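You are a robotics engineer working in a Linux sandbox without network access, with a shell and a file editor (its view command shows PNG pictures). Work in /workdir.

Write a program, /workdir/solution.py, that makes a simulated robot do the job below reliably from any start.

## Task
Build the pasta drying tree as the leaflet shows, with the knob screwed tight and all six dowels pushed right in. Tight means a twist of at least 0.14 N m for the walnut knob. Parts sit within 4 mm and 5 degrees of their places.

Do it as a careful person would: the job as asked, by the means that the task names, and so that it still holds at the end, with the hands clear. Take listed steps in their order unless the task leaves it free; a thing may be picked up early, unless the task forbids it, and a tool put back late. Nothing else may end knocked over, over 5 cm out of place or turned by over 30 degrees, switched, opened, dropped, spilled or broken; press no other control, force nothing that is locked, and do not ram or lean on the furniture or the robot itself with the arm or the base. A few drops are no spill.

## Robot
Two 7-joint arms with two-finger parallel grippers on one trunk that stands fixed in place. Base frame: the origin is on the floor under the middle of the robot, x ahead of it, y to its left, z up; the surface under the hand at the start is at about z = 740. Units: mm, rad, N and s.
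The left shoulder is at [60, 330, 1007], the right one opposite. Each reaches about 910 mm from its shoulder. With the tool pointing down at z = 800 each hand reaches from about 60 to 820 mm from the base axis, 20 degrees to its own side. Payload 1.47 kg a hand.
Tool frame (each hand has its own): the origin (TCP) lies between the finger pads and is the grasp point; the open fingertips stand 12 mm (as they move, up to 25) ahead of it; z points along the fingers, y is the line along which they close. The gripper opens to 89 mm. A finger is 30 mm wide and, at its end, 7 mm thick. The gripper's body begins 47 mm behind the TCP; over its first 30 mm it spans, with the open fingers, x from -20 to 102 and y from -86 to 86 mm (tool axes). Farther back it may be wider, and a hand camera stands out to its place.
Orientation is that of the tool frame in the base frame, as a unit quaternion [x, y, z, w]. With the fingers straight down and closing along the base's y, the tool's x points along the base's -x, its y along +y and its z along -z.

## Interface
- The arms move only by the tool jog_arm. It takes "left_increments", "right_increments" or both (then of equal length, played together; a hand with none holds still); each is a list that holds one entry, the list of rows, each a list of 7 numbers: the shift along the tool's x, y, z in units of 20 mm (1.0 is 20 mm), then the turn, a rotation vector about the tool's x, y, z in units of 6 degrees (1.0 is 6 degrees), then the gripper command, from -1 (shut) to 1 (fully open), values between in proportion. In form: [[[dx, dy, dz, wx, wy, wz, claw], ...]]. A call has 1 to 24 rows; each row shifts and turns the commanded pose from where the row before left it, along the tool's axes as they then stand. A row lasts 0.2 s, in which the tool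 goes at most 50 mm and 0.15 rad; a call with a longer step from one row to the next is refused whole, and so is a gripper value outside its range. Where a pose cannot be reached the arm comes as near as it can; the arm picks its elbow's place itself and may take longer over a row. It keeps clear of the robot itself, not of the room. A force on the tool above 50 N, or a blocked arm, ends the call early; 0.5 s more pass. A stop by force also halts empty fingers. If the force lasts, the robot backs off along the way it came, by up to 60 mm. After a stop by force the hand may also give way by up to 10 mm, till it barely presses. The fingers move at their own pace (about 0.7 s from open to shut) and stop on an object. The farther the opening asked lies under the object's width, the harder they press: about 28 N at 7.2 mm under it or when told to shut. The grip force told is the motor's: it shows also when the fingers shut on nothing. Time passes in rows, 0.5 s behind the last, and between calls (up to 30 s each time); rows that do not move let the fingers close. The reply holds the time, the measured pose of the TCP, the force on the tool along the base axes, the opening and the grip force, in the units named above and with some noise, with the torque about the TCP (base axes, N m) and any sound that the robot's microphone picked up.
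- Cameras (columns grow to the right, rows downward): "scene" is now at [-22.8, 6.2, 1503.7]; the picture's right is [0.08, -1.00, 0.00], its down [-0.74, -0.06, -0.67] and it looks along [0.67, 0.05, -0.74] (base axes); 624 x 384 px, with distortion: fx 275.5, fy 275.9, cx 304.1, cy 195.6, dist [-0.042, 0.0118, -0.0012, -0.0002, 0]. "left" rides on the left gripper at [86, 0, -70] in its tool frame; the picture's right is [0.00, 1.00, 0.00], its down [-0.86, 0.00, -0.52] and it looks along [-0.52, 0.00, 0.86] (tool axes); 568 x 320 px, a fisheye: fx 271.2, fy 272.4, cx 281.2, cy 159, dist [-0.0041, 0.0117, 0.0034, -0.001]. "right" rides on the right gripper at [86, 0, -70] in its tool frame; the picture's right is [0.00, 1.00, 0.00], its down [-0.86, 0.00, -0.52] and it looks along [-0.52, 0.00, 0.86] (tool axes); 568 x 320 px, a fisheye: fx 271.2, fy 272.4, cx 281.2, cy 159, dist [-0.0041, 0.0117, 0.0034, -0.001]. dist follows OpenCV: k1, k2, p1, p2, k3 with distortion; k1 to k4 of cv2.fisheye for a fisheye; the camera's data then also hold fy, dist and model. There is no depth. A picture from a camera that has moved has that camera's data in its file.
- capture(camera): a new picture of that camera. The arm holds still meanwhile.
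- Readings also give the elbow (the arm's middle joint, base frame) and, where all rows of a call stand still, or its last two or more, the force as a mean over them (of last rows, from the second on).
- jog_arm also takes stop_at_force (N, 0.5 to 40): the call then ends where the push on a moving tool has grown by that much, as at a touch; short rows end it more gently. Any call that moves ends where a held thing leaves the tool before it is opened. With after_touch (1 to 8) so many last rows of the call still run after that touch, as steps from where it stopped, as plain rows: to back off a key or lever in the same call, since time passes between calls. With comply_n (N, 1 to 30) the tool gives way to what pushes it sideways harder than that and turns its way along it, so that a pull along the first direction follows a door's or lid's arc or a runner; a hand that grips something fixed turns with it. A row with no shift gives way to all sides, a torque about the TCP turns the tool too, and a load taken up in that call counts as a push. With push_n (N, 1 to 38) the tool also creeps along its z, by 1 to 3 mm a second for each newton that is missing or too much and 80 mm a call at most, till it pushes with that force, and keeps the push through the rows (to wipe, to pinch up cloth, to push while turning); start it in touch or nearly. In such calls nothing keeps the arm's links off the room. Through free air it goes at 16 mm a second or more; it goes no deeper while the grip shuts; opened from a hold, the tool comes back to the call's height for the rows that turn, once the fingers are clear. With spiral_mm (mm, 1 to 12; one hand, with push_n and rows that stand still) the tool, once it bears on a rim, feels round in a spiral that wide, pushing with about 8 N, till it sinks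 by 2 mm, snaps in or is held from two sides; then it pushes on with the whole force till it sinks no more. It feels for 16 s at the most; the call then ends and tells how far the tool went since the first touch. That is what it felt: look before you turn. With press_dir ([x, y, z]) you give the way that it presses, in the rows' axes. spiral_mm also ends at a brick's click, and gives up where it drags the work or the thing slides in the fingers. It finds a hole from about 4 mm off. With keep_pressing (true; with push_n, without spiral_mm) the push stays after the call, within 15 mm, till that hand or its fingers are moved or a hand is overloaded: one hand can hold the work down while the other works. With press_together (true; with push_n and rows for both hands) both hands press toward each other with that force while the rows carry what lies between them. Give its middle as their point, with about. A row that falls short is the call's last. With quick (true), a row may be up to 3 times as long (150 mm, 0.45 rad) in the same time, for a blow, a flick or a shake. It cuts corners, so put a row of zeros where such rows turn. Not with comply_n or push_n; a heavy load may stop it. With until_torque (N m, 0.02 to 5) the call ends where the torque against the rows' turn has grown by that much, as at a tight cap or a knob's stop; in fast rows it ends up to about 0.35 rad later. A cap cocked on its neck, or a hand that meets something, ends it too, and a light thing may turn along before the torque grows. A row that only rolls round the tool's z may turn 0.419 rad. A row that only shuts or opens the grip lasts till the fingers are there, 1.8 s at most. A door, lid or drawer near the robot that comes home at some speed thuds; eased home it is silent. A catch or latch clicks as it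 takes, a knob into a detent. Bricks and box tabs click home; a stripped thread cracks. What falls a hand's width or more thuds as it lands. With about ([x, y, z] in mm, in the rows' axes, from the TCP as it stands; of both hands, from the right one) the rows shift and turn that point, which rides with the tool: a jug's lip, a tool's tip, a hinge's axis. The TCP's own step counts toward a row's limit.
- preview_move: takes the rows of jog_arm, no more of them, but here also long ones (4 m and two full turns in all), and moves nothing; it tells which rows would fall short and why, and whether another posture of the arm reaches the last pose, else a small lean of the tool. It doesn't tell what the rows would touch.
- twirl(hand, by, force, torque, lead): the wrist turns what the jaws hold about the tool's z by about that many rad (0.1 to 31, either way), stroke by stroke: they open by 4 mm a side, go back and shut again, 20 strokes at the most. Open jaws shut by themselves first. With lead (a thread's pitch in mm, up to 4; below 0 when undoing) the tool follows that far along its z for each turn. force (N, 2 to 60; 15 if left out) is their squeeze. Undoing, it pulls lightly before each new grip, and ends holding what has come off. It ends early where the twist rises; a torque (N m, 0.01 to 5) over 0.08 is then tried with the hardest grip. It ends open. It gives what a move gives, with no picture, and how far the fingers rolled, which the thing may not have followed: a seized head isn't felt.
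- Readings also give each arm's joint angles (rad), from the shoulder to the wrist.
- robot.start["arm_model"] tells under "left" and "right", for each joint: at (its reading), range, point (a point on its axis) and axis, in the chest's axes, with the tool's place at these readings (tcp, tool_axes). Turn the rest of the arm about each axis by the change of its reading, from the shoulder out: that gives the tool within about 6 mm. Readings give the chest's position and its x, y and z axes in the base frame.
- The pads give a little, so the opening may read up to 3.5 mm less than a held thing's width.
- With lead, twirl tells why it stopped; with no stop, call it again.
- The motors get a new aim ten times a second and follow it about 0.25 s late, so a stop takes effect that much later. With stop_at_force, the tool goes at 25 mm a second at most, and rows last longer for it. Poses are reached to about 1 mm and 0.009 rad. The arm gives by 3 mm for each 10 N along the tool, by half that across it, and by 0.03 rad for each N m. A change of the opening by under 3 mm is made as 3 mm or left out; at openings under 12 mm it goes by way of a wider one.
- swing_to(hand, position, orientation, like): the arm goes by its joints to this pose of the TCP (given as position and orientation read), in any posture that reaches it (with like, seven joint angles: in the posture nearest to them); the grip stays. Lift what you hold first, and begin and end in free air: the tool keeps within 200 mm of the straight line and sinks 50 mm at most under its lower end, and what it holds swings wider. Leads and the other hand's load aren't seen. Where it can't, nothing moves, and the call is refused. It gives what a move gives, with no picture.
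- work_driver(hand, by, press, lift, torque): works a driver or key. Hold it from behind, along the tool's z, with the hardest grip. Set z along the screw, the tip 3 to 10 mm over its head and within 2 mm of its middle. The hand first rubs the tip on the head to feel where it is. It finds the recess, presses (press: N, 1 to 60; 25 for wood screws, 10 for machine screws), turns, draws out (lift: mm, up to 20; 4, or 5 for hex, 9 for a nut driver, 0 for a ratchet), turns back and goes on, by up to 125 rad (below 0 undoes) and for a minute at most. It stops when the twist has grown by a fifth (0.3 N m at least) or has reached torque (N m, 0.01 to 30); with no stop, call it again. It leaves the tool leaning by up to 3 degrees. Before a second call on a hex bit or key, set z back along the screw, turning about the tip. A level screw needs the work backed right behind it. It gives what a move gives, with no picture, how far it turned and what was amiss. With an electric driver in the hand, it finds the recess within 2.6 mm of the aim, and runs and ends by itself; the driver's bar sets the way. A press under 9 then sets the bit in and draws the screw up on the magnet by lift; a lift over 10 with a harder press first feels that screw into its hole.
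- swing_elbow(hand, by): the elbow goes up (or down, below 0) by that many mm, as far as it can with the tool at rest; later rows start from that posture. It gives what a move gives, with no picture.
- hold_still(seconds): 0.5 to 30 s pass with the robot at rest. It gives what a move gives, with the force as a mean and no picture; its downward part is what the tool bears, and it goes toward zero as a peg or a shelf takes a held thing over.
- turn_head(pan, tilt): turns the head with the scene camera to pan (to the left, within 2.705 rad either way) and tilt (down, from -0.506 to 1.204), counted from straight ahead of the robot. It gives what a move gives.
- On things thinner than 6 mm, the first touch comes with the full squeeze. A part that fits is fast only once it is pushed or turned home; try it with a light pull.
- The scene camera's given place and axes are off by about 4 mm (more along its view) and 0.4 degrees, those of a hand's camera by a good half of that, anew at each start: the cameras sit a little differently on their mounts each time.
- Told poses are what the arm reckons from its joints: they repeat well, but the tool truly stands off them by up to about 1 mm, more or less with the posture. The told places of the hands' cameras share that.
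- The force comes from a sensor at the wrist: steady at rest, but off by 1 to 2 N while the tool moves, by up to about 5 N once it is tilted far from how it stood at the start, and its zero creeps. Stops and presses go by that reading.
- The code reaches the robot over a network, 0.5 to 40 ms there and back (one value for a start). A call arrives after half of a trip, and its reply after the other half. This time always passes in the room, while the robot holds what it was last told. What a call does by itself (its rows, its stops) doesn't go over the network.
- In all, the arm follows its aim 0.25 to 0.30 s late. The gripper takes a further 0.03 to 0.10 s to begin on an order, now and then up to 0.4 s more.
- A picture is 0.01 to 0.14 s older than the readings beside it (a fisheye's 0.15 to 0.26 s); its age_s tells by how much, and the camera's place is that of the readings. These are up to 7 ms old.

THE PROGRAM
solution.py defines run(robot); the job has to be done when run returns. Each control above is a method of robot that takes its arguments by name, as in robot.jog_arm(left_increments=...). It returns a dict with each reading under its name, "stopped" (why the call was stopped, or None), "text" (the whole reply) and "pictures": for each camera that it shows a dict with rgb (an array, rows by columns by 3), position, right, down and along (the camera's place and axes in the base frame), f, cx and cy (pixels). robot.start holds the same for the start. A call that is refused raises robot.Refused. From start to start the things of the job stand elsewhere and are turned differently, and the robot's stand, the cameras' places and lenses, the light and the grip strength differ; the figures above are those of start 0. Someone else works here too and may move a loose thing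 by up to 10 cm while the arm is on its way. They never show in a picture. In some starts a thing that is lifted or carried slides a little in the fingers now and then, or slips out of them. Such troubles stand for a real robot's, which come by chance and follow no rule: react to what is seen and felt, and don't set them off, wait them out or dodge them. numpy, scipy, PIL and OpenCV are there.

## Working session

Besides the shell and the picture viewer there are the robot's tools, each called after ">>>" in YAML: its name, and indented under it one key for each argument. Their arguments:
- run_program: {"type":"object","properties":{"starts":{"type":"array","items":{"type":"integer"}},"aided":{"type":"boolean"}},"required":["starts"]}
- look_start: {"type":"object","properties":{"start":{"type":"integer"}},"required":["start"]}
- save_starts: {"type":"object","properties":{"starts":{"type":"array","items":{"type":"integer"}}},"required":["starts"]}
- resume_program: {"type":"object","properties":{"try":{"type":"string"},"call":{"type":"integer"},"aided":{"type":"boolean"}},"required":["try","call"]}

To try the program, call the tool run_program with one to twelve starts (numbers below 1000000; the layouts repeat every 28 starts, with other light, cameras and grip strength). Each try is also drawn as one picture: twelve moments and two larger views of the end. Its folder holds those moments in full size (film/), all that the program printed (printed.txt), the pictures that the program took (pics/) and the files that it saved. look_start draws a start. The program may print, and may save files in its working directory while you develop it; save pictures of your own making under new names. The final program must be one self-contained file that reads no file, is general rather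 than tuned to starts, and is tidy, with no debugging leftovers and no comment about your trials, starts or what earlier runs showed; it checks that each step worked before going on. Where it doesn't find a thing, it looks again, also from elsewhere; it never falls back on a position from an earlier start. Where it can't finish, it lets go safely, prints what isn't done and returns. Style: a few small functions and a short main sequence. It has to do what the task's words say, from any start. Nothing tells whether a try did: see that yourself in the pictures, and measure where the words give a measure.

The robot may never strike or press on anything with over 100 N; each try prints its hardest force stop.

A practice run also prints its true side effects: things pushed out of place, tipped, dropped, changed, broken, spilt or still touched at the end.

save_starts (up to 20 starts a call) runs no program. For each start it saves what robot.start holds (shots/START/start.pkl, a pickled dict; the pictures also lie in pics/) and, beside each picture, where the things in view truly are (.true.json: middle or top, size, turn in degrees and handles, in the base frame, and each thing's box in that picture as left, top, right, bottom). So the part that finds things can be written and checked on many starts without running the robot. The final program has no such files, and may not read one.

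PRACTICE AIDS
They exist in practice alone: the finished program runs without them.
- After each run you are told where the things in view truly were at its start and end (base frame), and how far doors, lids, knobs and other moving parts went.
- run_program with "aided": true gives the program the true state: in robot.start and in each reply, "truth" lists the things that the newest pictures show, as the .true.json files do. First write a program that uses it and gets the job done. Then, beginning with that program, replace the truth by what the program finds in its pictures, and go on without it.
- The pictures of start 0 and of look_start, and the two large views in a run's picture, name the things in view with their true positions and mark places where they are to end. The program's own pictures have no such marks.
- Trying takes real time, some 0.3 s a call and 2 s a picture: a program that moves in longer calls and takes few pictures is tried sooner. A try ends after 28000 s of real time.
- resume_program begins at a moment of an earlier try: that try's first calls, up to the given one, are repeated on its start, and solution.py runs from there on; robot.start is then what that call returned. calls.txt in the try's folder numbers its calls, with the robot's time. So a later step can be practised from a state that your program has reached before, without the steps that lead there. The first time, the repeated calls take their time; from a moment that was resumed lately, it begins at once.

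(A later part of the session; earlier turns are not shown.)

```bash
cd /workdir && cat src/30_motion.py src/40_bench.py
```

```text
# ---------------------------------------------------------------- moving

def beads(a, b, radius):
    """Balls (x, y, z, radius) strung from a to b."""
    count = int(np.linalg.norm(np.subtract(b, a)) / max(radius, 12)) + 2
    return np.column_stack([np.linspace(a, b, count), np.full(count, radius)])


def placed(T, balls):
    """Balls carried by a pose, or by each of a stack of poses."""
    centres = balls[:, :3] @ np.swapaxes(T[..., :3, :3], -1, -2) + T[..., None, :3, 3]
    return np.concatenate([centres, np.broadcast_to(balls[:, 3:], centres[..., :1].shape)], -1)


BULK = {
    "foot": np.vstack([(0, 0, 42, 36), *[(*p, 20) for p in ring(16, 66, 8)], *[(*p, 22) for p in ring(8, 38, 4)]]),
    "post": beads(10 * Z, 305 * Z, 16),
    "hub": np.array([(*p, 23) for p in ring(6, 23, 18)]),
    "knob": np.array([(0, 0, 19, 19)]),
    "dowel": beads(0 * Z, DOWEL_LENGTH * Z, 6),
    "rest": np.zeros((0, 4)),
}


def hand_bulk(width):
    """The gripper and its camera as balls in the tool frame."""
    y, tip = width / 2, fingertip(width)
    finger = np.array([(9, y + 4, tip - 6, 6), (-9, y + 4, tip - 6, 6), (9, y + 4, tip - 18, 7),
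                       (-9, y + 4, tip - 18, 7), (0, y + 8, tip - 36, 16), (0, y + 17, tip - 56, 21),
                       (0, 42, -80, 28)])
    return np.vstack([finger, finger * (1, -1, 1, 1), beads((0, 0, -90), (0, 0, -200), 44),
                      (86, 0, -76, 27), (62, 0, -112, 24), (-55, 0, -110, 24)])


class Arm:
    """The kinematics of one arm. Postures come in stacks, one row of joint angles each."""

    REST = np.array([0, 0, 0, 1.8, 0, 0.6, 0])
    STIFF = np.array([0.3, 0.3, 1, 0.3, 0.3, 0.1, 0.1])

    def __init__(self, start, side):
        model = start["arm_model"][side]
        chest = np.array(start["chest position"])
        self.zero, (self.low, self.high) = np.array(model["at"]), np.transpose(model["range"])
        self.home = frame(chest + model["tcp"], model["tool_axes"][2], model["tool_axes"][0])
        self.lines, self.twists = np.zeros((7, 4, 2)), np.zeros((7, 4, 4))
        for i, (point, axis) in enumerate(zip(chest + model["point"], map(unit, model["axis"]))):
            self.lines[i] = np.column_stack([(*point, 1), (*axis, 0)])
            self.twists[i, :3] = np.column_stack([np.cross(np.eye(3), axis), np.cross(point, axis)])
        self.shoulder = self.lines[0, :3, 0]

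    def chain(self, q):
        """Tool poses, with a point on each joint's axis and that axis."""
        T, lines = np.eye(4), []
        for angle, twist, line in zip((q - self.zero).T[..., None, None], self.twists, self.lines):
            T = T @ (np.eye(4) + np.sin(angle) * twist + (1 - np.cos(angle)) * (twist @ twist))
            lines.append(T @ line)
        lines = np.stack(lines, 1)
        return T @ self.home, lines[..., :3, 0], lines[..., :3, 1]

    def solve(self, goals, q, relax=25):
        """Postures for tool poses, from first guesses; also tells which reach them."""
        for k in range(relax + 8):
            T, points, axes = self.chain(q)
            turn = Rotation.from_matrix(goals[..., :3, :3] @ np.swapaxes(T[:, :3, :3], 1, 2))
            miss = np.hstack([(goals[..., :3, 3] - T[:, :3, 3]) / 300, turn.as_rotvec()])[..., None]
            Jt = np.concatenate([np.cross(axes, T[:, None, :3, 3] - points) / 300, axes], 2)
            J = np.swapaxes(Jt, 1, 2)
            ease = ((self.REST - q) * self.STIFF * (0.3 if k < relax else 0))[..., None]
            damping = np.eye(6) * (1e-2 if k < relax else 3e-4)
            step = (Jt @ np.linalg.solve(J @ Jt + damping, miss - J @ ease) + ease)[..., 0]
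            step /= np.maximum(1, np.abs(step).max(1, keepdims=True) / 0.4)
            q = np.clip(q + step, self.low + 0.15, self.high - 0.15)
        return q, np.linalg.norm(miss, axis=(1, 2)) < 0.002

    def guesses(self, goal):
        q = np.tile(self.REST, (6, 1))
        q[:, 0] = np.radians(heading(goal[:3, 3] - self.shoulder)) * self.lines[0, 2, 1]
        q[:, 4], q[:, 5] = (-1.2, 0, 1.2) * 2, np.repeat((0.8, -0.6), 3)
        q[:, 6] = -q[:, 4]
        return q

    def strain(self, q):
        """Grows as a posture nears a joint's stop, a stretched elbow or a straight wrist."""
        to_stop = np.minimum(q - self.low, self.high - q)
        return (4 * np.maximum(0, 0.6 - to_stop).sum(1) + 3 * np.maximum(0, 1.1 - q[:, 3])
                + 2 * np.maximum(0, 0.3 - np.abs(q[:, 5])) + 0.1 * np.abs(q[:, 2::2]).sum(1))

    def bulk(self, q, carried):
        """The arm and what it carries as balls."""
        T, points, _ = self.chain(q)
        links = [points[:, a] + t * (points[:, b] - points[:, a]) for a, b, t in
                 [(1, 3, 0.6), (1, 3, 1), (3, 5, 0.25), (3, 5, 0.5), (3, 5, 0.75), (3, 5, 1), (5, 6, 1)]]
        radii = np.broadcast_to(np.array([75, 75, 65, 60, 60, 58, 52])[:, None], (len(q), 7, 1))
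        return np.concatenate([np.concatenate([np.stack(links, 1), radii], 2), placed(T, carried)], 1)


class Hand(Arm):
    """One arm of the robot with its gripper and camera."""

    def __init__(self, bench, side):
        super().__init__(bench.robot.start, side)
        self.bench, self.side, self.claw = bench, side, 1.0
        self.mount, self.trust = HAND_CAMERA, 0.0
        self.load, self.grasp = None, None

    def read(self, name):
        return np.array(self.bench.reply[f"{self.side}_{name}"])

    @property
    def tool(self):
        T = pose(self.read("position"))
        T[:3, :3] = Rotation.from_quat(self.read("orientation")).as_matrix()
        return T

    @property
    def width(self):
        return float(self.read("gripper_width"))

    def carried(self, width=None):
        balls = hand_bulk(self.width if width is None else width)
        return np.vstack([balls, placed(self.grasp, BULK[kind_of(self.load)])]) if self.load else balls

    def jog(self, rows, **options):
        """Plays rows of shifts (mm) and turns (degrees) in the tool's axes."""
        rows = [[*map(float, np.divide(row, (20, 20, 20, 6, 6, 6))), self.claw] for row in rows]
        for i in range(0, len(rows), 24):
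            reply = self.bench.call("jog_arm", **{f"{self.side}_increments": [rows[i:i + 24]]}, **options)
            if reply["stopped"]:
                return False
        return True

    def go(self, goal, step=20.0, exact=False, **options):
        """Moves the tool straight to a pose; False if it was stopped on the way."""
        for _ in range(3 if exact else 1):
            way = inv(self.tool) @ goal
            shift, turn = way[:3, 3], turn_of(way)
            size = max(np.linalg.norm(shift), 3 * np.linalg.norm(turn))
            if size < 0.35:
                break
            n = int(size / step) + 1
            rows = [[*(pose(turn=-turn * i / n)[:3, :3] @ shift / n), *(turn / n)] for i in range(n)]
            if not self.jog(rows + [np.zeros(6)] * 3, **options):
                return False
        return True

    def grip(self, width):
        self.claw = float(np.clip(2 * width / OPEN - 1, -1, 1))
        self.jog([np.zeros(6)])
        self.bench.call("hold_still", seconds=0.5)
        return self.width

    def choose(self, plans, width=None, spare=(), costs=0):
        """Of several plans, each a row of tool poses, takes the easiest that is free all along.

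        The things in spare may be touched after the first pose. Gives the plan's number and its
        first posture, or None."""
        plans = np.array(plans)
        q = np.vstack([np.vstack([self.guesses(plan[0]), self.read("joint angles")]) for plan in plans])
        cost = np.repeat(costs + np.zeros(len(plans)), 7)
        for i, goals in enumerate(np.repeat(plans, 7, 0).swapaxes(0, 1)):
            q, reached = self.solve(goals, q, relax=0 if i else 35)
            first = q if i == 0 else first
            gap = self.bench.gap(self, self.bulk(q, self.carried(width)), spare if i else ())
            cost += (self.strain(q) + np.maximum(0, 1 - gap / 25)) / plans.shape[1]
            cost[~reached | (gap < (0 if i else 6))] = np.inf
        cost += 0.08 * np.abs(first - self.read("joint angles")).sum(1)
        return (cost.argmin() // 7, first[cost.argmin()]) if np.isfinite(cost.min()) else None

    def route(self, goal):
        """Postures to pass through on a free way to a goal posture."""
        start, carried = self.read("joint angles"), self.carried()
        gap = lambda q: self.bench.gap(self, self.bulk(q, carried))
        ends = gap(np.array([start, goal]))

        def free(a, b):
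            q = np.linspace(a, b, int(np.abs(b - a).max() / 0.03) + 2)
            need = np.min([end - 2 + 60 * np.abs(q - at).max(1) for end, at in zip(ends, (start, goal))], 0)
            return bool((gap(q) > np.minimum(need, 25)).all())

        if free(start, goal):
            return [goal]
        random = np.random.default_rng(0)
        stops = start + random.random((500, 1)) * (goal - start)
        stops += random.normal(size=stops.shape) * random.uniform(0.1, 0.7, (500, 1))
        stops = np.clip(stops, self.low + 0.15, self.high - 0.15)
        stops = sorted(stops[gap(stops) > 35], key=lambda q: np.abs(q - start).sum() + np.abs(q - goal).sum())
        outward, inward = [], []
        for q in stops:
            leaves, arrives = free(start, q), free(q, goal)
            if leaves and arrives:
                return [q, goal]
            pairs = [(q, b) for b in inward[:8]] if leaves else [(a, q) for a in outward[:8]] if arrives else []
            for a, b in pairs:
                if free(a, b):
                    return [a, b, goal]
            outward += [q] * leaves
            inward += [q] * arrives
        raise Trouble(f"the {self.side} hand has no free way")

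    def travel(self, plans, **options):
        """Takes the arm to the start of the best plan and gives that plan's number."""
        choice = self.choose(plans, **options)
        if choice is None:
            raise Trouble(f"the {self.side} hand cannot get there")
        for stop in self.route(choice[1]):
            start = self.read("joint angles")
            for q in np.linspace(start, stop, int(np.abs(stop - start).max() / 0.7) + 2)[1:]:
                T = self.chain(q[None])[0][0]
                reply = self.bench.call(
                    "swing_to", hand=self.side, position=T[:3, 3].tolist(), like=q.tolist(),
                    orientation=Rotation.from_matrix(T[:3, :3]).as_quat().tolist())
                if reply["stopped"]:
                    raise Trouble(f"the {self.side} arm was stopped: {reply['stopped']}")
        self.bench.call("hold_still", seconds=0.6)
        return choice[0]

    def park(self):
        side = np.sign(self.shoulder[1])
        self.travel([[leaning((330, side * 620, 1080), side * 45, 30)]])

    def look(self):
        """Takes a picture. Open fingers in it show how the camera sits on its mount."""
        picture = self.bench.robot.capture(camera=self.side)["pictures"][self.side]
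        if self.width > OPEN - 1 and self.trust < 0.97:
            T, share = fit(lambda eye: finger_edges(self.width), np.eye(4), [View(picture, HAND_CAMERA)],
                           np.eye(4), (2, 2, 3, 0.2, 0.2, 0.2), (14, 8, 4, 2, 2))
            if share > self.trust:
                self.mount, self.trust = inv(T) @ HAND_CAMERA, share
        return self.bench.masked(View(picture, self.tool @ self.mount))


# ---------------------------------------------------------------- the things on the table

class Bench:
    """The robot's hands, and where the things on its table are believed to be."""

    def __init__(self, robot):
        self.robot, self.reply = robot, robot.start
        self.left, self.right = Hand(self, "left"), Hand(self, "right")
        self.parts, self.built, self.top = {}, ["foot"], None
        self.leaflet = pose((760, 0, TABLE))

    def call(self, control, **arguments):
        self.reply = getattr(self.robot, control)(**arguments)
        return self.reply

    def inside(self, place):
        """How far a place lies within the table's edge."""
        return cv2.pointPolygonTest(self.top, (float(place[0]), float(place[1])), True)

    def gap(self, hand, balls, spare=()):
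        """For each set of balls, the least distance to the room, the parts and the other arm."""
        other = self.left if hand is self.right else self.right
        things = np.vstack([other.bulk(other.read("joint angles")[None], other.carried())[0]]
                           + [placed(T, BULK[kind_of(name)]) for name, T in self.parts.items()
                              if name not in (*spare, hand.load, other.load)])
        centres, radii = balls[..., :3], balls[..., 3]
        squares = (centres ** 2).sum(-1)[..., None] - 2 * centres @ things[:, :3].T + (things[:, :3] ** 2).sum(1)
        u, v, w = np.moveaxis(carry(inv(self.leaflet), centres), -1, 0)
        gaps = [(np.sqrt(np.abs(squares)) - things[:, 3]).min(-1), w + 6,
                np.max([0.34 * w - 0.94 * u, np.abs(v) - 220, w - 275], 0),
                np.maximum(800 - np.abs(centres[..., 1]), w - 200)]
        return (np.min(gaps, 0) - radii).min(-1)

    def masked(self, view):
        """The view with the fingers of both hands marked as hidden."""
        for hand in (self.left, self.right):
            y, tip = hand.width / 2, fingertip(hand.width)
            pad = product((-16, 16), (y - 1, y + 8), (tip, tip - 40))
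            link = [*product((-16, 16), (y + 3, y + 17), (tip - 26, tip - 42)),
                    *product((-20, 20), (12, 55), (-75, -60))]
            for corners, side in product((list(pad), link), (1, -1)):
                view.hide(carry(hand.tool, np.multiply(corners, (1, side, 1))))
        return view

    def survey(self, names):
        """Parks both arms and finds the table and some loose parts with the head's camera."""
        for hand in (self.left, self.right):
            hand.park()
        for pan, tilt in ((0, 0.85), (0.25, 0.75), (-0.25, 0.95)):
            self.call("turn_head", pan=pan, tilt=tilt)
            view = View(self.robot.capture(camera="scene")["pictures"]["scene"])
            if self.top is None:
                self.top = Plan(view, 0).table_top()
                _, place, angle = sightings("leaflet", view)[0]
                self.leaflet = pose(place, angle * Z)
            for name in list(names):
                score, place, angle = sightings(name, view)[0]
                if score > 0.52:
                    self.parts[name] = resting(name, place, angle)[0]
                    names = [other for other in names if other != name]
            if not names:
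                return
        raise Trouble("not found: " + ", ".join(names))

    def find(self, name, view):
        """Measures a part that rests on the table; False if the view does not show it."""
        def fitted(T):
            return fit_part(name, T, [view], pose(middle(name, T)), (15, 15, 0.3, 0.05, 0.05, 15))

        T, share = fitted(self.parts[name])
        if share < 0.85:
            guesses = [T for _, place, angle in sightings(name, view, 2) for T in resting(name, place, angle)]
            T, share = max([(T, share), *map(fitted, guesses)], key=lambda result: result[1])
        if share > 0.6:
            self.parts[name] = T
        return share > 0.6

    def shift_tree(self, change):
        for name in self.built:
            self.parts[name] = change @ self.parts[name]


def middle(name, T):
    return carry(T, LENGTHS[kind_of(name)] / 2 * Z)


def resting(kind, place, angle):
    """The poses in which a part may rest at a place where its pattern was seen."""
    if kind in ("post", "dowel"):
        heights = [13] if kind == "post" else [REST_HEIGHT, DOWEL_RADIUS]
        return [frame(place + height * Z - way * LENGTHS[kind] / 2, way, Z)
                for height in heights for way in (-level(angle), level(angle))]
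    return [pose(place, (angle + turn) * Z) for turn in (0, 20, 40)]
```

```bash
cd /workdir && cat src/50_handling.py src/60_steps.py dev/debug.py dev/show.py dev/load.py dev/lay2.py mk.sh
```

```text
# ---------------------------------------------------------------- handling parts

# For each part: the opening to come with, and the range of the opening once it is held.
OPENINGS = {"post": (50, 23, 31), "hub": (OPEN, 75, 82), "knob": (60, 28, 36), "dowel": (30, 5, 11.5)}
IN_FINGERS = (4, 0.5, 4, 0.5, 4, 0.5)


def grasps(name, T):
    """The tool poses that can take a resting part, each with a cost."""
    if name == "post":
        return [(T @ leaning((14.6, 0, 100), 180, 75), 0)]
    if name == "hub":
        return [(T @ leaning(28 * Z, 30 + 60 * k, tilt), abs(tilt - 40) / 50)
                for k in range(6) for tilt in (25, 40, 55)]
    if name == "knob":
        return [(leaning(T[:3, 3] + (33 - tilt / 10) * Z, towards, tilt), 10 * tilt)
                for towards in range(-90, 91, 30) for tilt in (0, 35)]
    found = []
    for way, roll in product((1, -1), (0, 10, -10, 20, -20, 30, -30)):
        axis = frame(middle(name, T), Z, way * T[:3, 2]) @ pose(-30 * X, roll * X)
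        corners = np.array(list(product((-15, 15), (-19, 19), [23.5])))
        lowest = carry(axis @ leaning((0, 0, 0), 0, 55), corners)[:, 2].min()
        rise = (max(axis[2, 3] - 10.5, TABLE + 1) - lowest) / np.cos(np.radians(roll))
        found.append((axis @ leaning(rise * Z, 0, 55), abs(roll) / 12))
    return found


def backed(T, by=60):
    """A tool pose drawn back and up from T."""
    return moved(T, by * (0.7 * Z - T[:3, 2]))


def pick_plans(name, T, upright=False):
    options = [(G, cost) for G, cost in grasps(name, T) if not upright or cost < 100]
    return {"plans": [[backed(G), G, moved(G, 70 * Z)] for G, _ in options], "spare": [name],
            "costs": [cost for _, cost in options], "width": OPENINGS[name][0]}


def change(name, before, after):
    """How far a part has moved, in mm, with a degree counted as one."""
    return max(np.linalg.norm(middle(name, after) - middle(name, before)),
               np.linalg.norm(turn_of(inv(before) @ after)) if name != "knob" else 0)


def pick_up(hand, name, upright=False):
    """Takes a part off the table, checking its place up to the moment the fingers close."""
    bench, (opening, least, most) = hand.bench, OPENINGS[name]
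    for _ in range(6):
        believed = bench.parts[name]
        options = pick_plans(name, believed, upright)
        if hand.width < OPEN - 2:
            hand.grip(OPEN)
        start, grasp, _ = options["plans"][hand.travel(**options)]
        if not bench.find(name, hand.look()):
            raise Trouble(f"the {name} is not where it was")
        if change(name, believed, bench.parts[name]) > 8:
            continue
        shift = pose(middle(name, bench.parts[name]) - middle(name, believed))
        grasp = (shift if name == "knob" else bench.parts[name] @ inv(believed)) @ grasp
        hand.grip(opening)
        hand.go(backed(grasp, 25))
        believed = bench.parts[name]
        if (hand.go(grasp, exact=True, stop_at_force=7) and bench.find(name, hand.look())
                and change(name, believed, bench.parts[name]) < 2.5):
            break
        hand.go(start)
    else:
        raise Trouble(f"the {name} does not stay in place")
    if not least < hand.grip(0) < most:
        raise Trouble(f"the fingers missed the {name}")
    hand.load, hand.grasp = name, inv(hand.tool) @ bench.parts[name]
    hand.go(moved(hand.tool, 70 * Z), step=12)
    check_load(hand, [hand.look()])


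def check_load(hand, views):
    """Measures how the held part sits in the fingers."""
    name = hand.load
    if hand.width < OPENINGS[name][1]:
        raise Trouble(f"the {name} has left the fingers")
    T, share = fit_part(name, hand.tool @ hand.grasp, views, hand.tool, IN_FINGERS)
    if share < 0.4:
        raise Trouble(f"the {name} has shifted in the fingers")
    hand.grasp = inv(hand.tool) @ T


def let_go(hand, back=60):
    """Opens the fingers round a part that stands by itself, and draws back."""
    if hand.load:
        hand.bench.parts[hand.load] = hand.tool @ hand.grasp
    hand.load = None
    hand.grip(min(hand.width + 22, OPEN))
    hand.go(backed(hand.tool, back))


def press(hand, way, force, rows=10, **options):
    """Pushes the tool along a direction with a force."""
    hand.jog([np.zeros(6)] * rows, push_n=force, press_dir=(way @ hand.tool[:3, :3]).tolist(), **options)


# ---------------------------------------------------------------- the steps

SEATS = {"post": ("foot", SOCKET_TOP - SOCKET_DEPTH, SOCKET_DEPTH),
         "hub": ("post", POST_SHOULDER, POST_LENGTH - POST_SHOULDER), "knob": ("hub", HUB_HEIGHT, 10)}


def measure_tree(bench, name, views):
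    """Finds the top of the tree again; it may have slid, turned or leant a little."""
    T, share = fit_part(name, bench.parts[name], views, bench.parts["foot"], (8, 8, 0.4, 0.1, 0.1, 8))
    if share < 0.5:
        raise Trouble(f"the {name} is not where it was")
    bench.shift_tree(T @ inv(bench.parts[name]))


def hold_over(hand, name):
    """Brings the held part just over its seat, lined up by the hand's camera. Gives the seat's pose."""
    bench, (below, height, depth) = hand.bench, SEATS[name]
    seats = [pose(height * Z, turn * Z) for turn in range(0, 360, 30 if name == "knob" else 60)]
    tool = lambda seat, up: bench.parts[below] @ pose(up * Z) @ seat @ inv(hand.grasp)
    plans = [[tool(seat, depth + 40) @ pose(VIEWPOINTS[name]), tool(seat, depth + 25), tool(seat, 0)]
             for seat in seats]
    seat = seats[hand.travel(plans, spare=bench.built)]
    view = hand.look()
    check_load(hand, [view])
    for corners in SHAPES[name][0]:
        view.hide(carry(hand.tool @ hand.grasp, corners))
    if below == "foot":
        believed = bench.parts["foot"]
        if not bench.find("foot", view) or change("foot", believed, bench.parts["foot"]) > 10:
            return None
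    else:
        measure_tree(bench, below, [view])
    hand.go(tool(seat, depth + 25))
    check_load(hand, [hand.look()])
    hand.go(tool(seat, depth + 4), step=8, exact=True)
    return bench.parts[below] @ seat


VIEWPOINTS = {"post": (0, 70, -110), "hub": (-50, 0, -70), "knob": (-55, 0, -20)}


def push_on(bench, name):
    """Fits the post into the foot, or the hub onto the post."""
    hand = bench.right
    if hand.load != name:
        pick_up(hand, name)
    seat = None
    while seat is None:
        seat = hold_over(hand, name)
    press(hand, -Z, 20, spiral_mm=4)
    bench.call("hold_still", seconds=0.6)
    print("SEAT", name, (inv(seat) @ hand.tool @ hand.grasp)[:3, 3], turn_of(inv(seat) @ hand.tool @ hand.grasp))
    let_go(hand)
    bench.parts[name] = seat
    bench.built.append(name)


def slide_tree(bench, spot):
    """Slides the foot to a spot, holding the post low down."""
    hand, post = bench.right, bench.parts["post"]
    way = (spot - post[:3, 3]) * (1, 1, 0)
    shifts = [pose(spot, turn * Z) @ pose(way - spot) for turn in (0, 20, -20, 40, -40)]
    options = [(post @ leaning(70 * Z, towards, 72) @ pose(-8 * Z), shift)
               for towards in range(30, 390, 60) for shift in shifts]
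    plans = [[G @ pose(-70 * Z), G, shift @ G, shift @ G @ pose(-70 * Z)] for G, shift in options]
    hand.grip(60)
    grasp, shift = options[hand.travel(plans, spare=bench.built)]
    hand.go(grasp, exact=True, stop_at_force=7)
    hand.grip(0)
    hand.go(shift @ grasp, step=8)
    bench.shift_tree(shift)
    hand.grip(60)
    hand.go(hand.tool @ pose(-70 * Z))


def screw_knob(bench):
    hand = bench.right
    pick_up(hand, "knob", upright=True)
    seat = hold_over(hand, "knob")
    press(hand, -Z, 6)
    print("SEAT knob", (inv(seat) @ hand.tool @ hand.grasp)[:3, 3])
    for _ in range(3):
        reply = bench.call("twirl", hand="right", by=31, force=15, torque=0.2, lead=1.0)
        print("SEAT knob", (inv(seat) @ hand.tool @ hand.grasp)[:3, 3])
        if reply["stopped"]:
            break
    let_go(hand)
    bench.parts["knob"] = seat
    bench.built.append("knob")


def run(robot):
    bench = Bench(robot)
    bench.survey(["foot", "post", "hub", "knob", "rest"])
    push_on(bench, "post")
    slide_tree(bench, np.array([560, -150, 0]))
    push_on(bench, "hub")
    screw_knob(bench)


# ======================================================== development wrapper
import pickle as _pk, sys as _sys, traceback as _tb, builtins as _bi
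np.set_printoptions(precision=1,suppress=True,linewidth=200)
_LOG=[]; _OUT=open('log.txt','w'); _N=[0]; _TRUTH=[None]; _PICS=[]
def _log(*a): _bi.print(_N[0],*a,file=_OUT); _OUT.flush()
def print(*a): _bi.print(*a); _log('##',*a)
def _where():
    f=_sys._getframe(2); names=[]
    while f and len(names)<5:
        n=f.f_code.co_name
        if not n.startswith(('_','<')) and n not in('call','jog','fit_part','fitted','run'): names.append(n)
        if n=='run': break
        f=f.f_back
    return '<'.join(names)
class _Robot:
    def __init__(s,r): s.r=r; s.start=r.start; s.Refused=r.Refused
    def __getattr__(s,name):
        def f(**k):
            _N[0]+=1
            try: r=getattr(s.r,name)(**k)
            except s.r.Refused as e: _log(name,_where(),'REFUSED',e); raise
            if name=='capture':
                for p in r['pictures'].values(): p['call']=_N[0]
                _TRUTH[0]=r.get('truth')
                if r.get('truth'): _log('   truth',k['camera'],'; '.join(f"{t['name'].split()[-1]} {t['centre']} {t['yaw']:.0f}/{t['tilt']}" for t in r['truth'] if 'leaflet' not in t['name']).replace('.0',''))
                return r
            side=k.get('hand') or ('left' if 'left_increments' in k else 'right' if 'right_increments' in k else f.__globals__.get('_SIDE','right'))
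            f.__globals__['_SIDE']=side
            opt={a:(np.round(b,2).tolist() if a=='press_dir' else b) for a,b in k.items() if 'increments' not in a and a not in('hand','position','orientation','like','seconds')}
            std=('clock','left_','right_','chest ','head pan')
            extra=' | '.join(l for l in r['text'].split('\n') if l.strip() and not l.startswith(std))
            _log(f"t{r['clock']:.0f}",name,side[0],_where(),opt or '',np.array(r[side+'_position']),'F',np.array(r[side+'_wrist_force']),'M',r[side+'_moment'],'w',r[side+'_gripper_width'],('STOP '+str(r['stopped'])) if r['stopped'] else '',extra[:400])
            return r
        return f
_fit_part=fit_part
def fit_part(name,T,views,about,leeway,*a,**k):
    R,share=_fit_part(name,T,views,about,leeway,*a,**k)
    d=inv(about)@R@inv(T)@about
    _log('   FIT',len(_LOG),name,_where(),f'share {share:.2f}','mid',middle(name,R),'moved',d[:3,3],turn_of(d))
    for v in views:
        if not any(v.lens is p for p in _PICS): _PICS.append(v.lens)
    _LOG.append(dict(name=name,T0=T,T=R,share=share,about=about,leeway=leeway,call=_N[0],where=_where(),truth=_TRUTH[0],views=[(v.lens,v.camera,np.packbits(v.clear)) for v in views]))
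    return R,share
_run=run
def run(robot):
    try: _run(_Robot(robot))
    except Exception: print(_tb.format_exc()[-900:])
    finally: _pk.dump(_LOG,open('fits.pkl','wb'))
exec(open('/workdir/dev/load.py').read())
def views_of(l):
    out=[]
    for lens,cam,clear in l['views']:
        v=View(lens,cam); v.clear=np.unpackbits(clear).reshape(v.clear.shape); out.append(v)
    return out
if __name__=='__main__':
    L=pickle.load(open(f'/workdir/runs/{sys.argv[1]}/fits.pkl','rb')); ims=[]
    for i in map(int,sys.argv[3:]):
        for v in views_of(L[i]):
            im=draw(v,[(kind_of(L[i]['name']),L[i]['T'])],float(sys.argv[2]))
            cv2.putText(im,f"{i} {L[i]['where'][:40]} {L[i]['share']:.2f}",(8,18),0,0.5,(0,255,255)); ims.append(im)
    grid(ims,max(1,int(3.2/float(sys.argv[2]))))
import glob,sys,pickle,json
for f in sorted(glob.glob('/workdir/src/*.py')): exec(compile(open(f).read(),f,'exec'))
np.set_printoptions(precision=2,suppress=True,linewidth=170)
def draw(view,items,scale=2):
    im=cv2.resize(view.lens['rgb'][...,::-1],None,fx=scale,fy=scale,interpolation=cv2.INTER_CUBIC)
    m=cv2.resize(view.clear,None,fx=scale,fy=scale,interpolation=cv2.INTER_NEAREST)==0
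    im[m]=(im[m]*0.7+np.array([70,0,0])).clip(0,255)
    for name,T in items:
        ed=outline(name,carry(inv(T),view.camera[:3,3])) if isinstance(name,str) else name
        for (p,a,b),ch in ed:
            f,n,iv,g=view.edges(carry(T,p),a@T[:3,:3].T,b@T[:3,:3].T,ch,2)
            at=view.project(carry(T,p)); ok=g&(np.linalg.norm(f-at,axis=1)<1)
            for (u,v),o,i in zip(at,ok,iv):
                if abs(u)<3000 and abs(v)<3000:
                    cv2.circle(im,(int(((u+.5)*scale-.5)*16),int(((v+.5)*scale-.5)*16)),14,(0,255,0) if o else (0,0,255) if i else (255,128,0),-1,cv2.LINE_AA,4)
    return im
def grid(ims,cols,out='/workdir/dev/a.png'):
    h=max(i.shape[0] for i in ims);w=max(i.shape[1] for i in ims)
    W=np.zeros((h*((len(ims)+cols-1)//cols),w*cols,3),np.uint8)
    for k,i in enumerate(ims): W[k//cols*h:k//cols*h+i.shape[0],k%cols*w:k%cols*w+i.shape[1]]=i
    cv2.imwrite(out,W)
import json,pickle,numpy as np,cv2
def things(s):
    th={};dw=[]
    for c in ['scene','left','right']:
        for t in json.load(open(f'shots/{s}/pics/000_{c}.true.json'))['things']:
            if t['name']=='birch dowel':
                if t['centre'] not in [x['centre'] for x in dw]: dw.append(t)
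            else: th[t['name']]=t
    return th,dw
if __name__=='__main__':
    tiles=[]
    for s in range(28):
        th,dw=things(s); im=np.full((260,420,3),255,np.uint8)
        P=lambda x,y:(int(210-y*0.3),int(330-x*0.3))
        for x in range(300,1100,100): cv2.line(im,P(x,-700),P(x,700),(235,235,235)); cv2.putText(im,str(x),P(x,690),0,0.3,(0,0,0))
        for y in range(-600,700,200): cv2.line(im,P(200,y),P(1100,y),(235,235,235))
        for n,t in th.items():
            x,y,_=t['centre']; a=np.radians(t['yaw'])
            if n=='marble foot': cv2.circle(im,P(x,y),25,(90,90,90),1)
            elif n=='six-sided hub': cv2.circle(im,P(x,y),13,(0,128,255),-1)
            elif n=='walnut knob': cv2.circle(im,P(x,y),5,(0,0,128),-1)
            elif n=='beech post': cv2.line(im,P(x-158*np.cos(a),y-158*np.sin(a)),P(x+158*np.cos(a),y+158*np.sin(a)),(0,128,255),8)
            elif 'rest' not in n: cv2.putText(im,n,P(x,y),0,0.3,(255,0,0))
        for t in dw:
            x,y,_=t['centre']; a=np.radians(t['yaw']+90)
            cv2.line(im,P(x-100*np.cos(a),y-100*np.sin(a)),P(x+100*np.cos(a),y+100*np.sin(a)),(0,160,0),2)
        cv2.putText(im,str(s),(380,20),0,0.6,(0,0,0)); cv2.rectangle(im,(0,0),(419,259),(0,0,0))
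        tiles.append(im)
    cv2.imwrite('dev/a.png',np.vstack([np.hstack(tiles[i:i+4]) for i in range(0,28,4)]))
#!/bin/sh
cd /workdir; cat src/*.py > solution.py; [ "$1" = final ] || cat dev/debug.py >> solution.py; python -m py_compile solution.py; wc -l solution.py
```

```bash
cd /workdir && python dev/lay2.py && ls runs | tail -30 && ls runs/009_start2 && cut -c1-230 runs/009_start2/log.txt | grep -v "swing_to\|truth" | tail -50
```

```text
003_start0
004_start0
005_start0
006_start0
006_start12
006_start25
006_start4
007_start0
007_start1
007_start10
007_start11
007_start2
007_start3
007_start4
007_start5
007_start6
007_start7
007_start8
007_start9
008_start13
008_start14
008_start17
008_start19
008_start20
008_start21
008_start22
008_start23
008_start25
009_start2
calls.txt
film
film.png
fits.pkl
log.txt
pics
printed.txt
solution.py
62 t90 hold_still r grip<slide_tree  [ 561.9 -136.4  837.5] F [ 0.7 -0.2 -1.5] M [-0.2, -0.02, -0.08] w 59.7  
63 t92 jog_arm r go<slide_tree  [544.9 -77.6 858.2] F [ 0.9 -0.4 -1.8] M [-0.22, -0.02, -0.1] w 59.7  right joints allow a turn about the tool's z of: [1.571, -5.585]
64 t94 jog_arm r grip<pick_up<push_on  [544.9 -77.6 858.2] F [ 0.9 -0.5 -1.8] M [-0.22, -0.01, -0.11] w 88.7  right joints allow a turn about the tool's z of: [1.571, -5.585]
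65 t95 hold_still r grip<pick_up<push_on  [544.9 -77.6 858.2] F [ 0.9 -0.4 -1.6] M [-0.2, -0.01, -0.12] w 88.7  
69 t101 hold_still r travel<pick_up<push_on  [ 713.6 -322.4  855.6] F [-0.7  0.1 -0.6] M [-0.05, -0.14, 0.02] w 88.7  
70    FIT 15 hub find<pick_up<push_on share 0.33 mid [ 760.3 -340.1  758.1] moved [12.8  2.4  0.1] [-0.  -0.  16.6]
70    FIT 16 hub find<pick_up<push_on share 0.99 mid [ 761.  -340.   757.8] moved [-4.  -2.5 -0.2] [ 0.   0.  19.6]
70    FIT 17 hub find<pick_up<push_on share 0.99 mid [ 761.  -340.   757.8] moved [-4.  -2.5 -0.2] [ 0.   0.  -0.3]
70    FIT 18 hub find<pick_up<push_on share 1.00 mid [ 761.  -340.   757.8] moved [-4.  -2.5 -0.2] [  0.    0.  -20.3]
70    FIT 19 hub find<pick_up<push_on share 0.07 mid [ 722.8 -211.1  758. ] moved [-9.7 -3.6  0. ] [-0.   0.  -1.7]
70    FIT 20 hub find<pick_up<push_on share 0.00 mid [ 732.5 -207.5  758. ] moved [0. 0. 0.] [ 0.  0. -0.]
70    FIT 21 hub find<pick_up<push_on share 0.00 mid [ 732.5 -207.5  758. ] moved [0. 0. 0.] [0. 0. 0.]
73 t106 hold_still r travel<pick_up<push_on  [ 735.9 -335.4  864.5] F [-0.4  0.1 -0.3] M [-0.01, -0.08, 0.0] w 88.7  
74    FIT 22 hub find<pick_up<push_on share 1.00 mid [ 761.2 -339.8  757.6] moved [ 0.1  0.2 -0.2] [-0.  -0.  -0.2]
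75 t107 jog_arm r grip<pick_up<push_on  [ 735.9 -335.4  864.5] F [-0.5  0.  -0.2] M [0.0, -0.09, 0.0] w 88.7  right joints allow a turn about the tool's z of: [3.491, -3.84]
76 t108 hold_still r grip<pick_up<push_on  [ 735.9 -335.4  864.5] F [-0.5  0.  -0.4] M [0.0, -0.09, 0.01] w 88.7  
77 t110 jog_arm r go<pick_up<push_on  [ 751.5 -337.8  807.1] F [-0.5  0.  -0.3] M [0.0, -0.09, 0.0] w 88.7  right joints allow a turn about the tool's z of: [3.491, -4.014]
78 t112 jog_arm r go<pick_up<push_on {'stop_at_force': 7} [ 760.6 -340.4  767.8] F [-0.7  0.2 -0.4] M [-0.04, -0.12, -0.01] w 88.7  right joints allow a turn about the tool's z of: [3.491, -4.014]
79 t114 jog_arm r go<pick_up<push_on {'stop_at_force': 7} [ 761.6 -339.4  767.9] F [-0.6  0.3 -0.3] M [-0.06, -0.11, -0.02] w 88.7  right joints allow a turn about the tool's z of: [3.491, -4.014]
80 t115 jog_arm r go<pick_up<push_on {'stop_at_force': 7} [ 760.5 -339.2  767.9] F [-0.5 -0.1 -0.3] M [0.0, -0.09, 0.01] w 88.7  right joints allow a turn about the tool's z of: [3.491, -4.014]
81    FIT 23 hub find<pick_up<push_on share 0.65 mid [ 760.2 -339.6  757.6] moved [-0.9  0.2  0. ] [0.  0.  0.2]
81    FIT 24 hub find<pick_up<push_on share 0.67 mid [ 760.3 -339.7  757.9] moved [ 0.3  0.3 -0.1] [ 0.   0.  19.7]
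81    FIT 25 hub find<pick_up<push_on share 0.66 mid [ 760.3 -339.7  757.9] moved [ 0.3  0.3 -0.1] [ 0.   0.  -0.3]
81    FIT 26 hub find<pick_up<push_on share 0.65 mid [ 760.3 -339.7  757.9] moved [ 0.3  0.3 -0.1] [  0.    0.  -20.3]
81    FIT 27 hub find<pick_up<push_on share 0.00 mid [ 777.5 -560.   758. ] moved [0. 0. 0.] [0. 0. 0.]
81    FIT 28 hub find<pick_up<push_on share 0.00 mid [ 777.5 -560.   758. ] moved [0. 0. 0.] [ 0.  0. -0.]
81    FIT 29 hub find<pick_up<push_on share 0.00 mid [ 777.5 -560.   758. ] moved [0. 0. 0.] [0. 0. 0.]
82 t117 jog_arm r grip<pick_up<push_on  [ 760.6 -339.6  767.9] F [-0.3  0.1 -0.1] M [-0.04, -0.06, 0.0] w 80.0  right joints allow a turn about the tool's z of: [3.491, -4.014]
83 t118 hold_still r grip<pick_up<push_on  [ 760.6 -339.5  767.9] F [ 0.1  0.  -0.1] M [0.02, -0.05, -0.03] w 80.0  
84 t120 jog_arm r go<pick_up<push_on  [ 760.4 -340.1  837.4] F [-0.6  0.3 -1.7] M [-0.04, -0.12, -0.03] w 80.0  right joints allow a turn about the tool's z of: [3.316, -3.84]
85    FIT 30 hub check_load<pick_up<push_on share 0.73 mid [ 760.2 -340.1  827.7] moved [ 0.3 -0.2 -0.2] [ 0.2 -0.1  0. ]
88 t124 hold_still r travel<hold_over<push_on  [ 504.3 -200.4 1189.6] F [-0.6  0.5 -1.1] M [-0.07, -0.1, -0.05] w 80.0  
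89    FIT 31 hub check_load<hold_over<push_on share 0.84 mid [ 504.4 -200.5 1180.1] moved [ 0.2  0.  -0.2] [-0.1 -0.1 -0.2]
89    FIT 32 post measure_tree<hold_over<push_on share 0.06 mid [ 552.2 -152.   922. ] moved [-7.9 -0.2  0. ] [ 0.  -0.   2.5]
89 ## Traceback (most recent call last):
  File "solution.py", line 954, in run
    try: _run(_Robot(robot))
         ~~~~^^^^^^^^^^^^^^^
  File "solution.py", line 905, in run
    push_on(bench, "hub")
    ~~~~~~~^^^^^^^^^^^^^^
  File "solution.py", line 857, in push_on
    seat = hold_over(hand, name)
  File "solution.py", line 840, in hold_over
    measure_tree(bench, below, [view])
    ~~~~~~~~~~~~^^^^^^^^^^^^^^^^^^^^^^
  File "solution.py", line 819, in measure_tree
    raise Trouble(f"the {name} is not where it was")
<run_path>.Trouble: the post is not where it was
```

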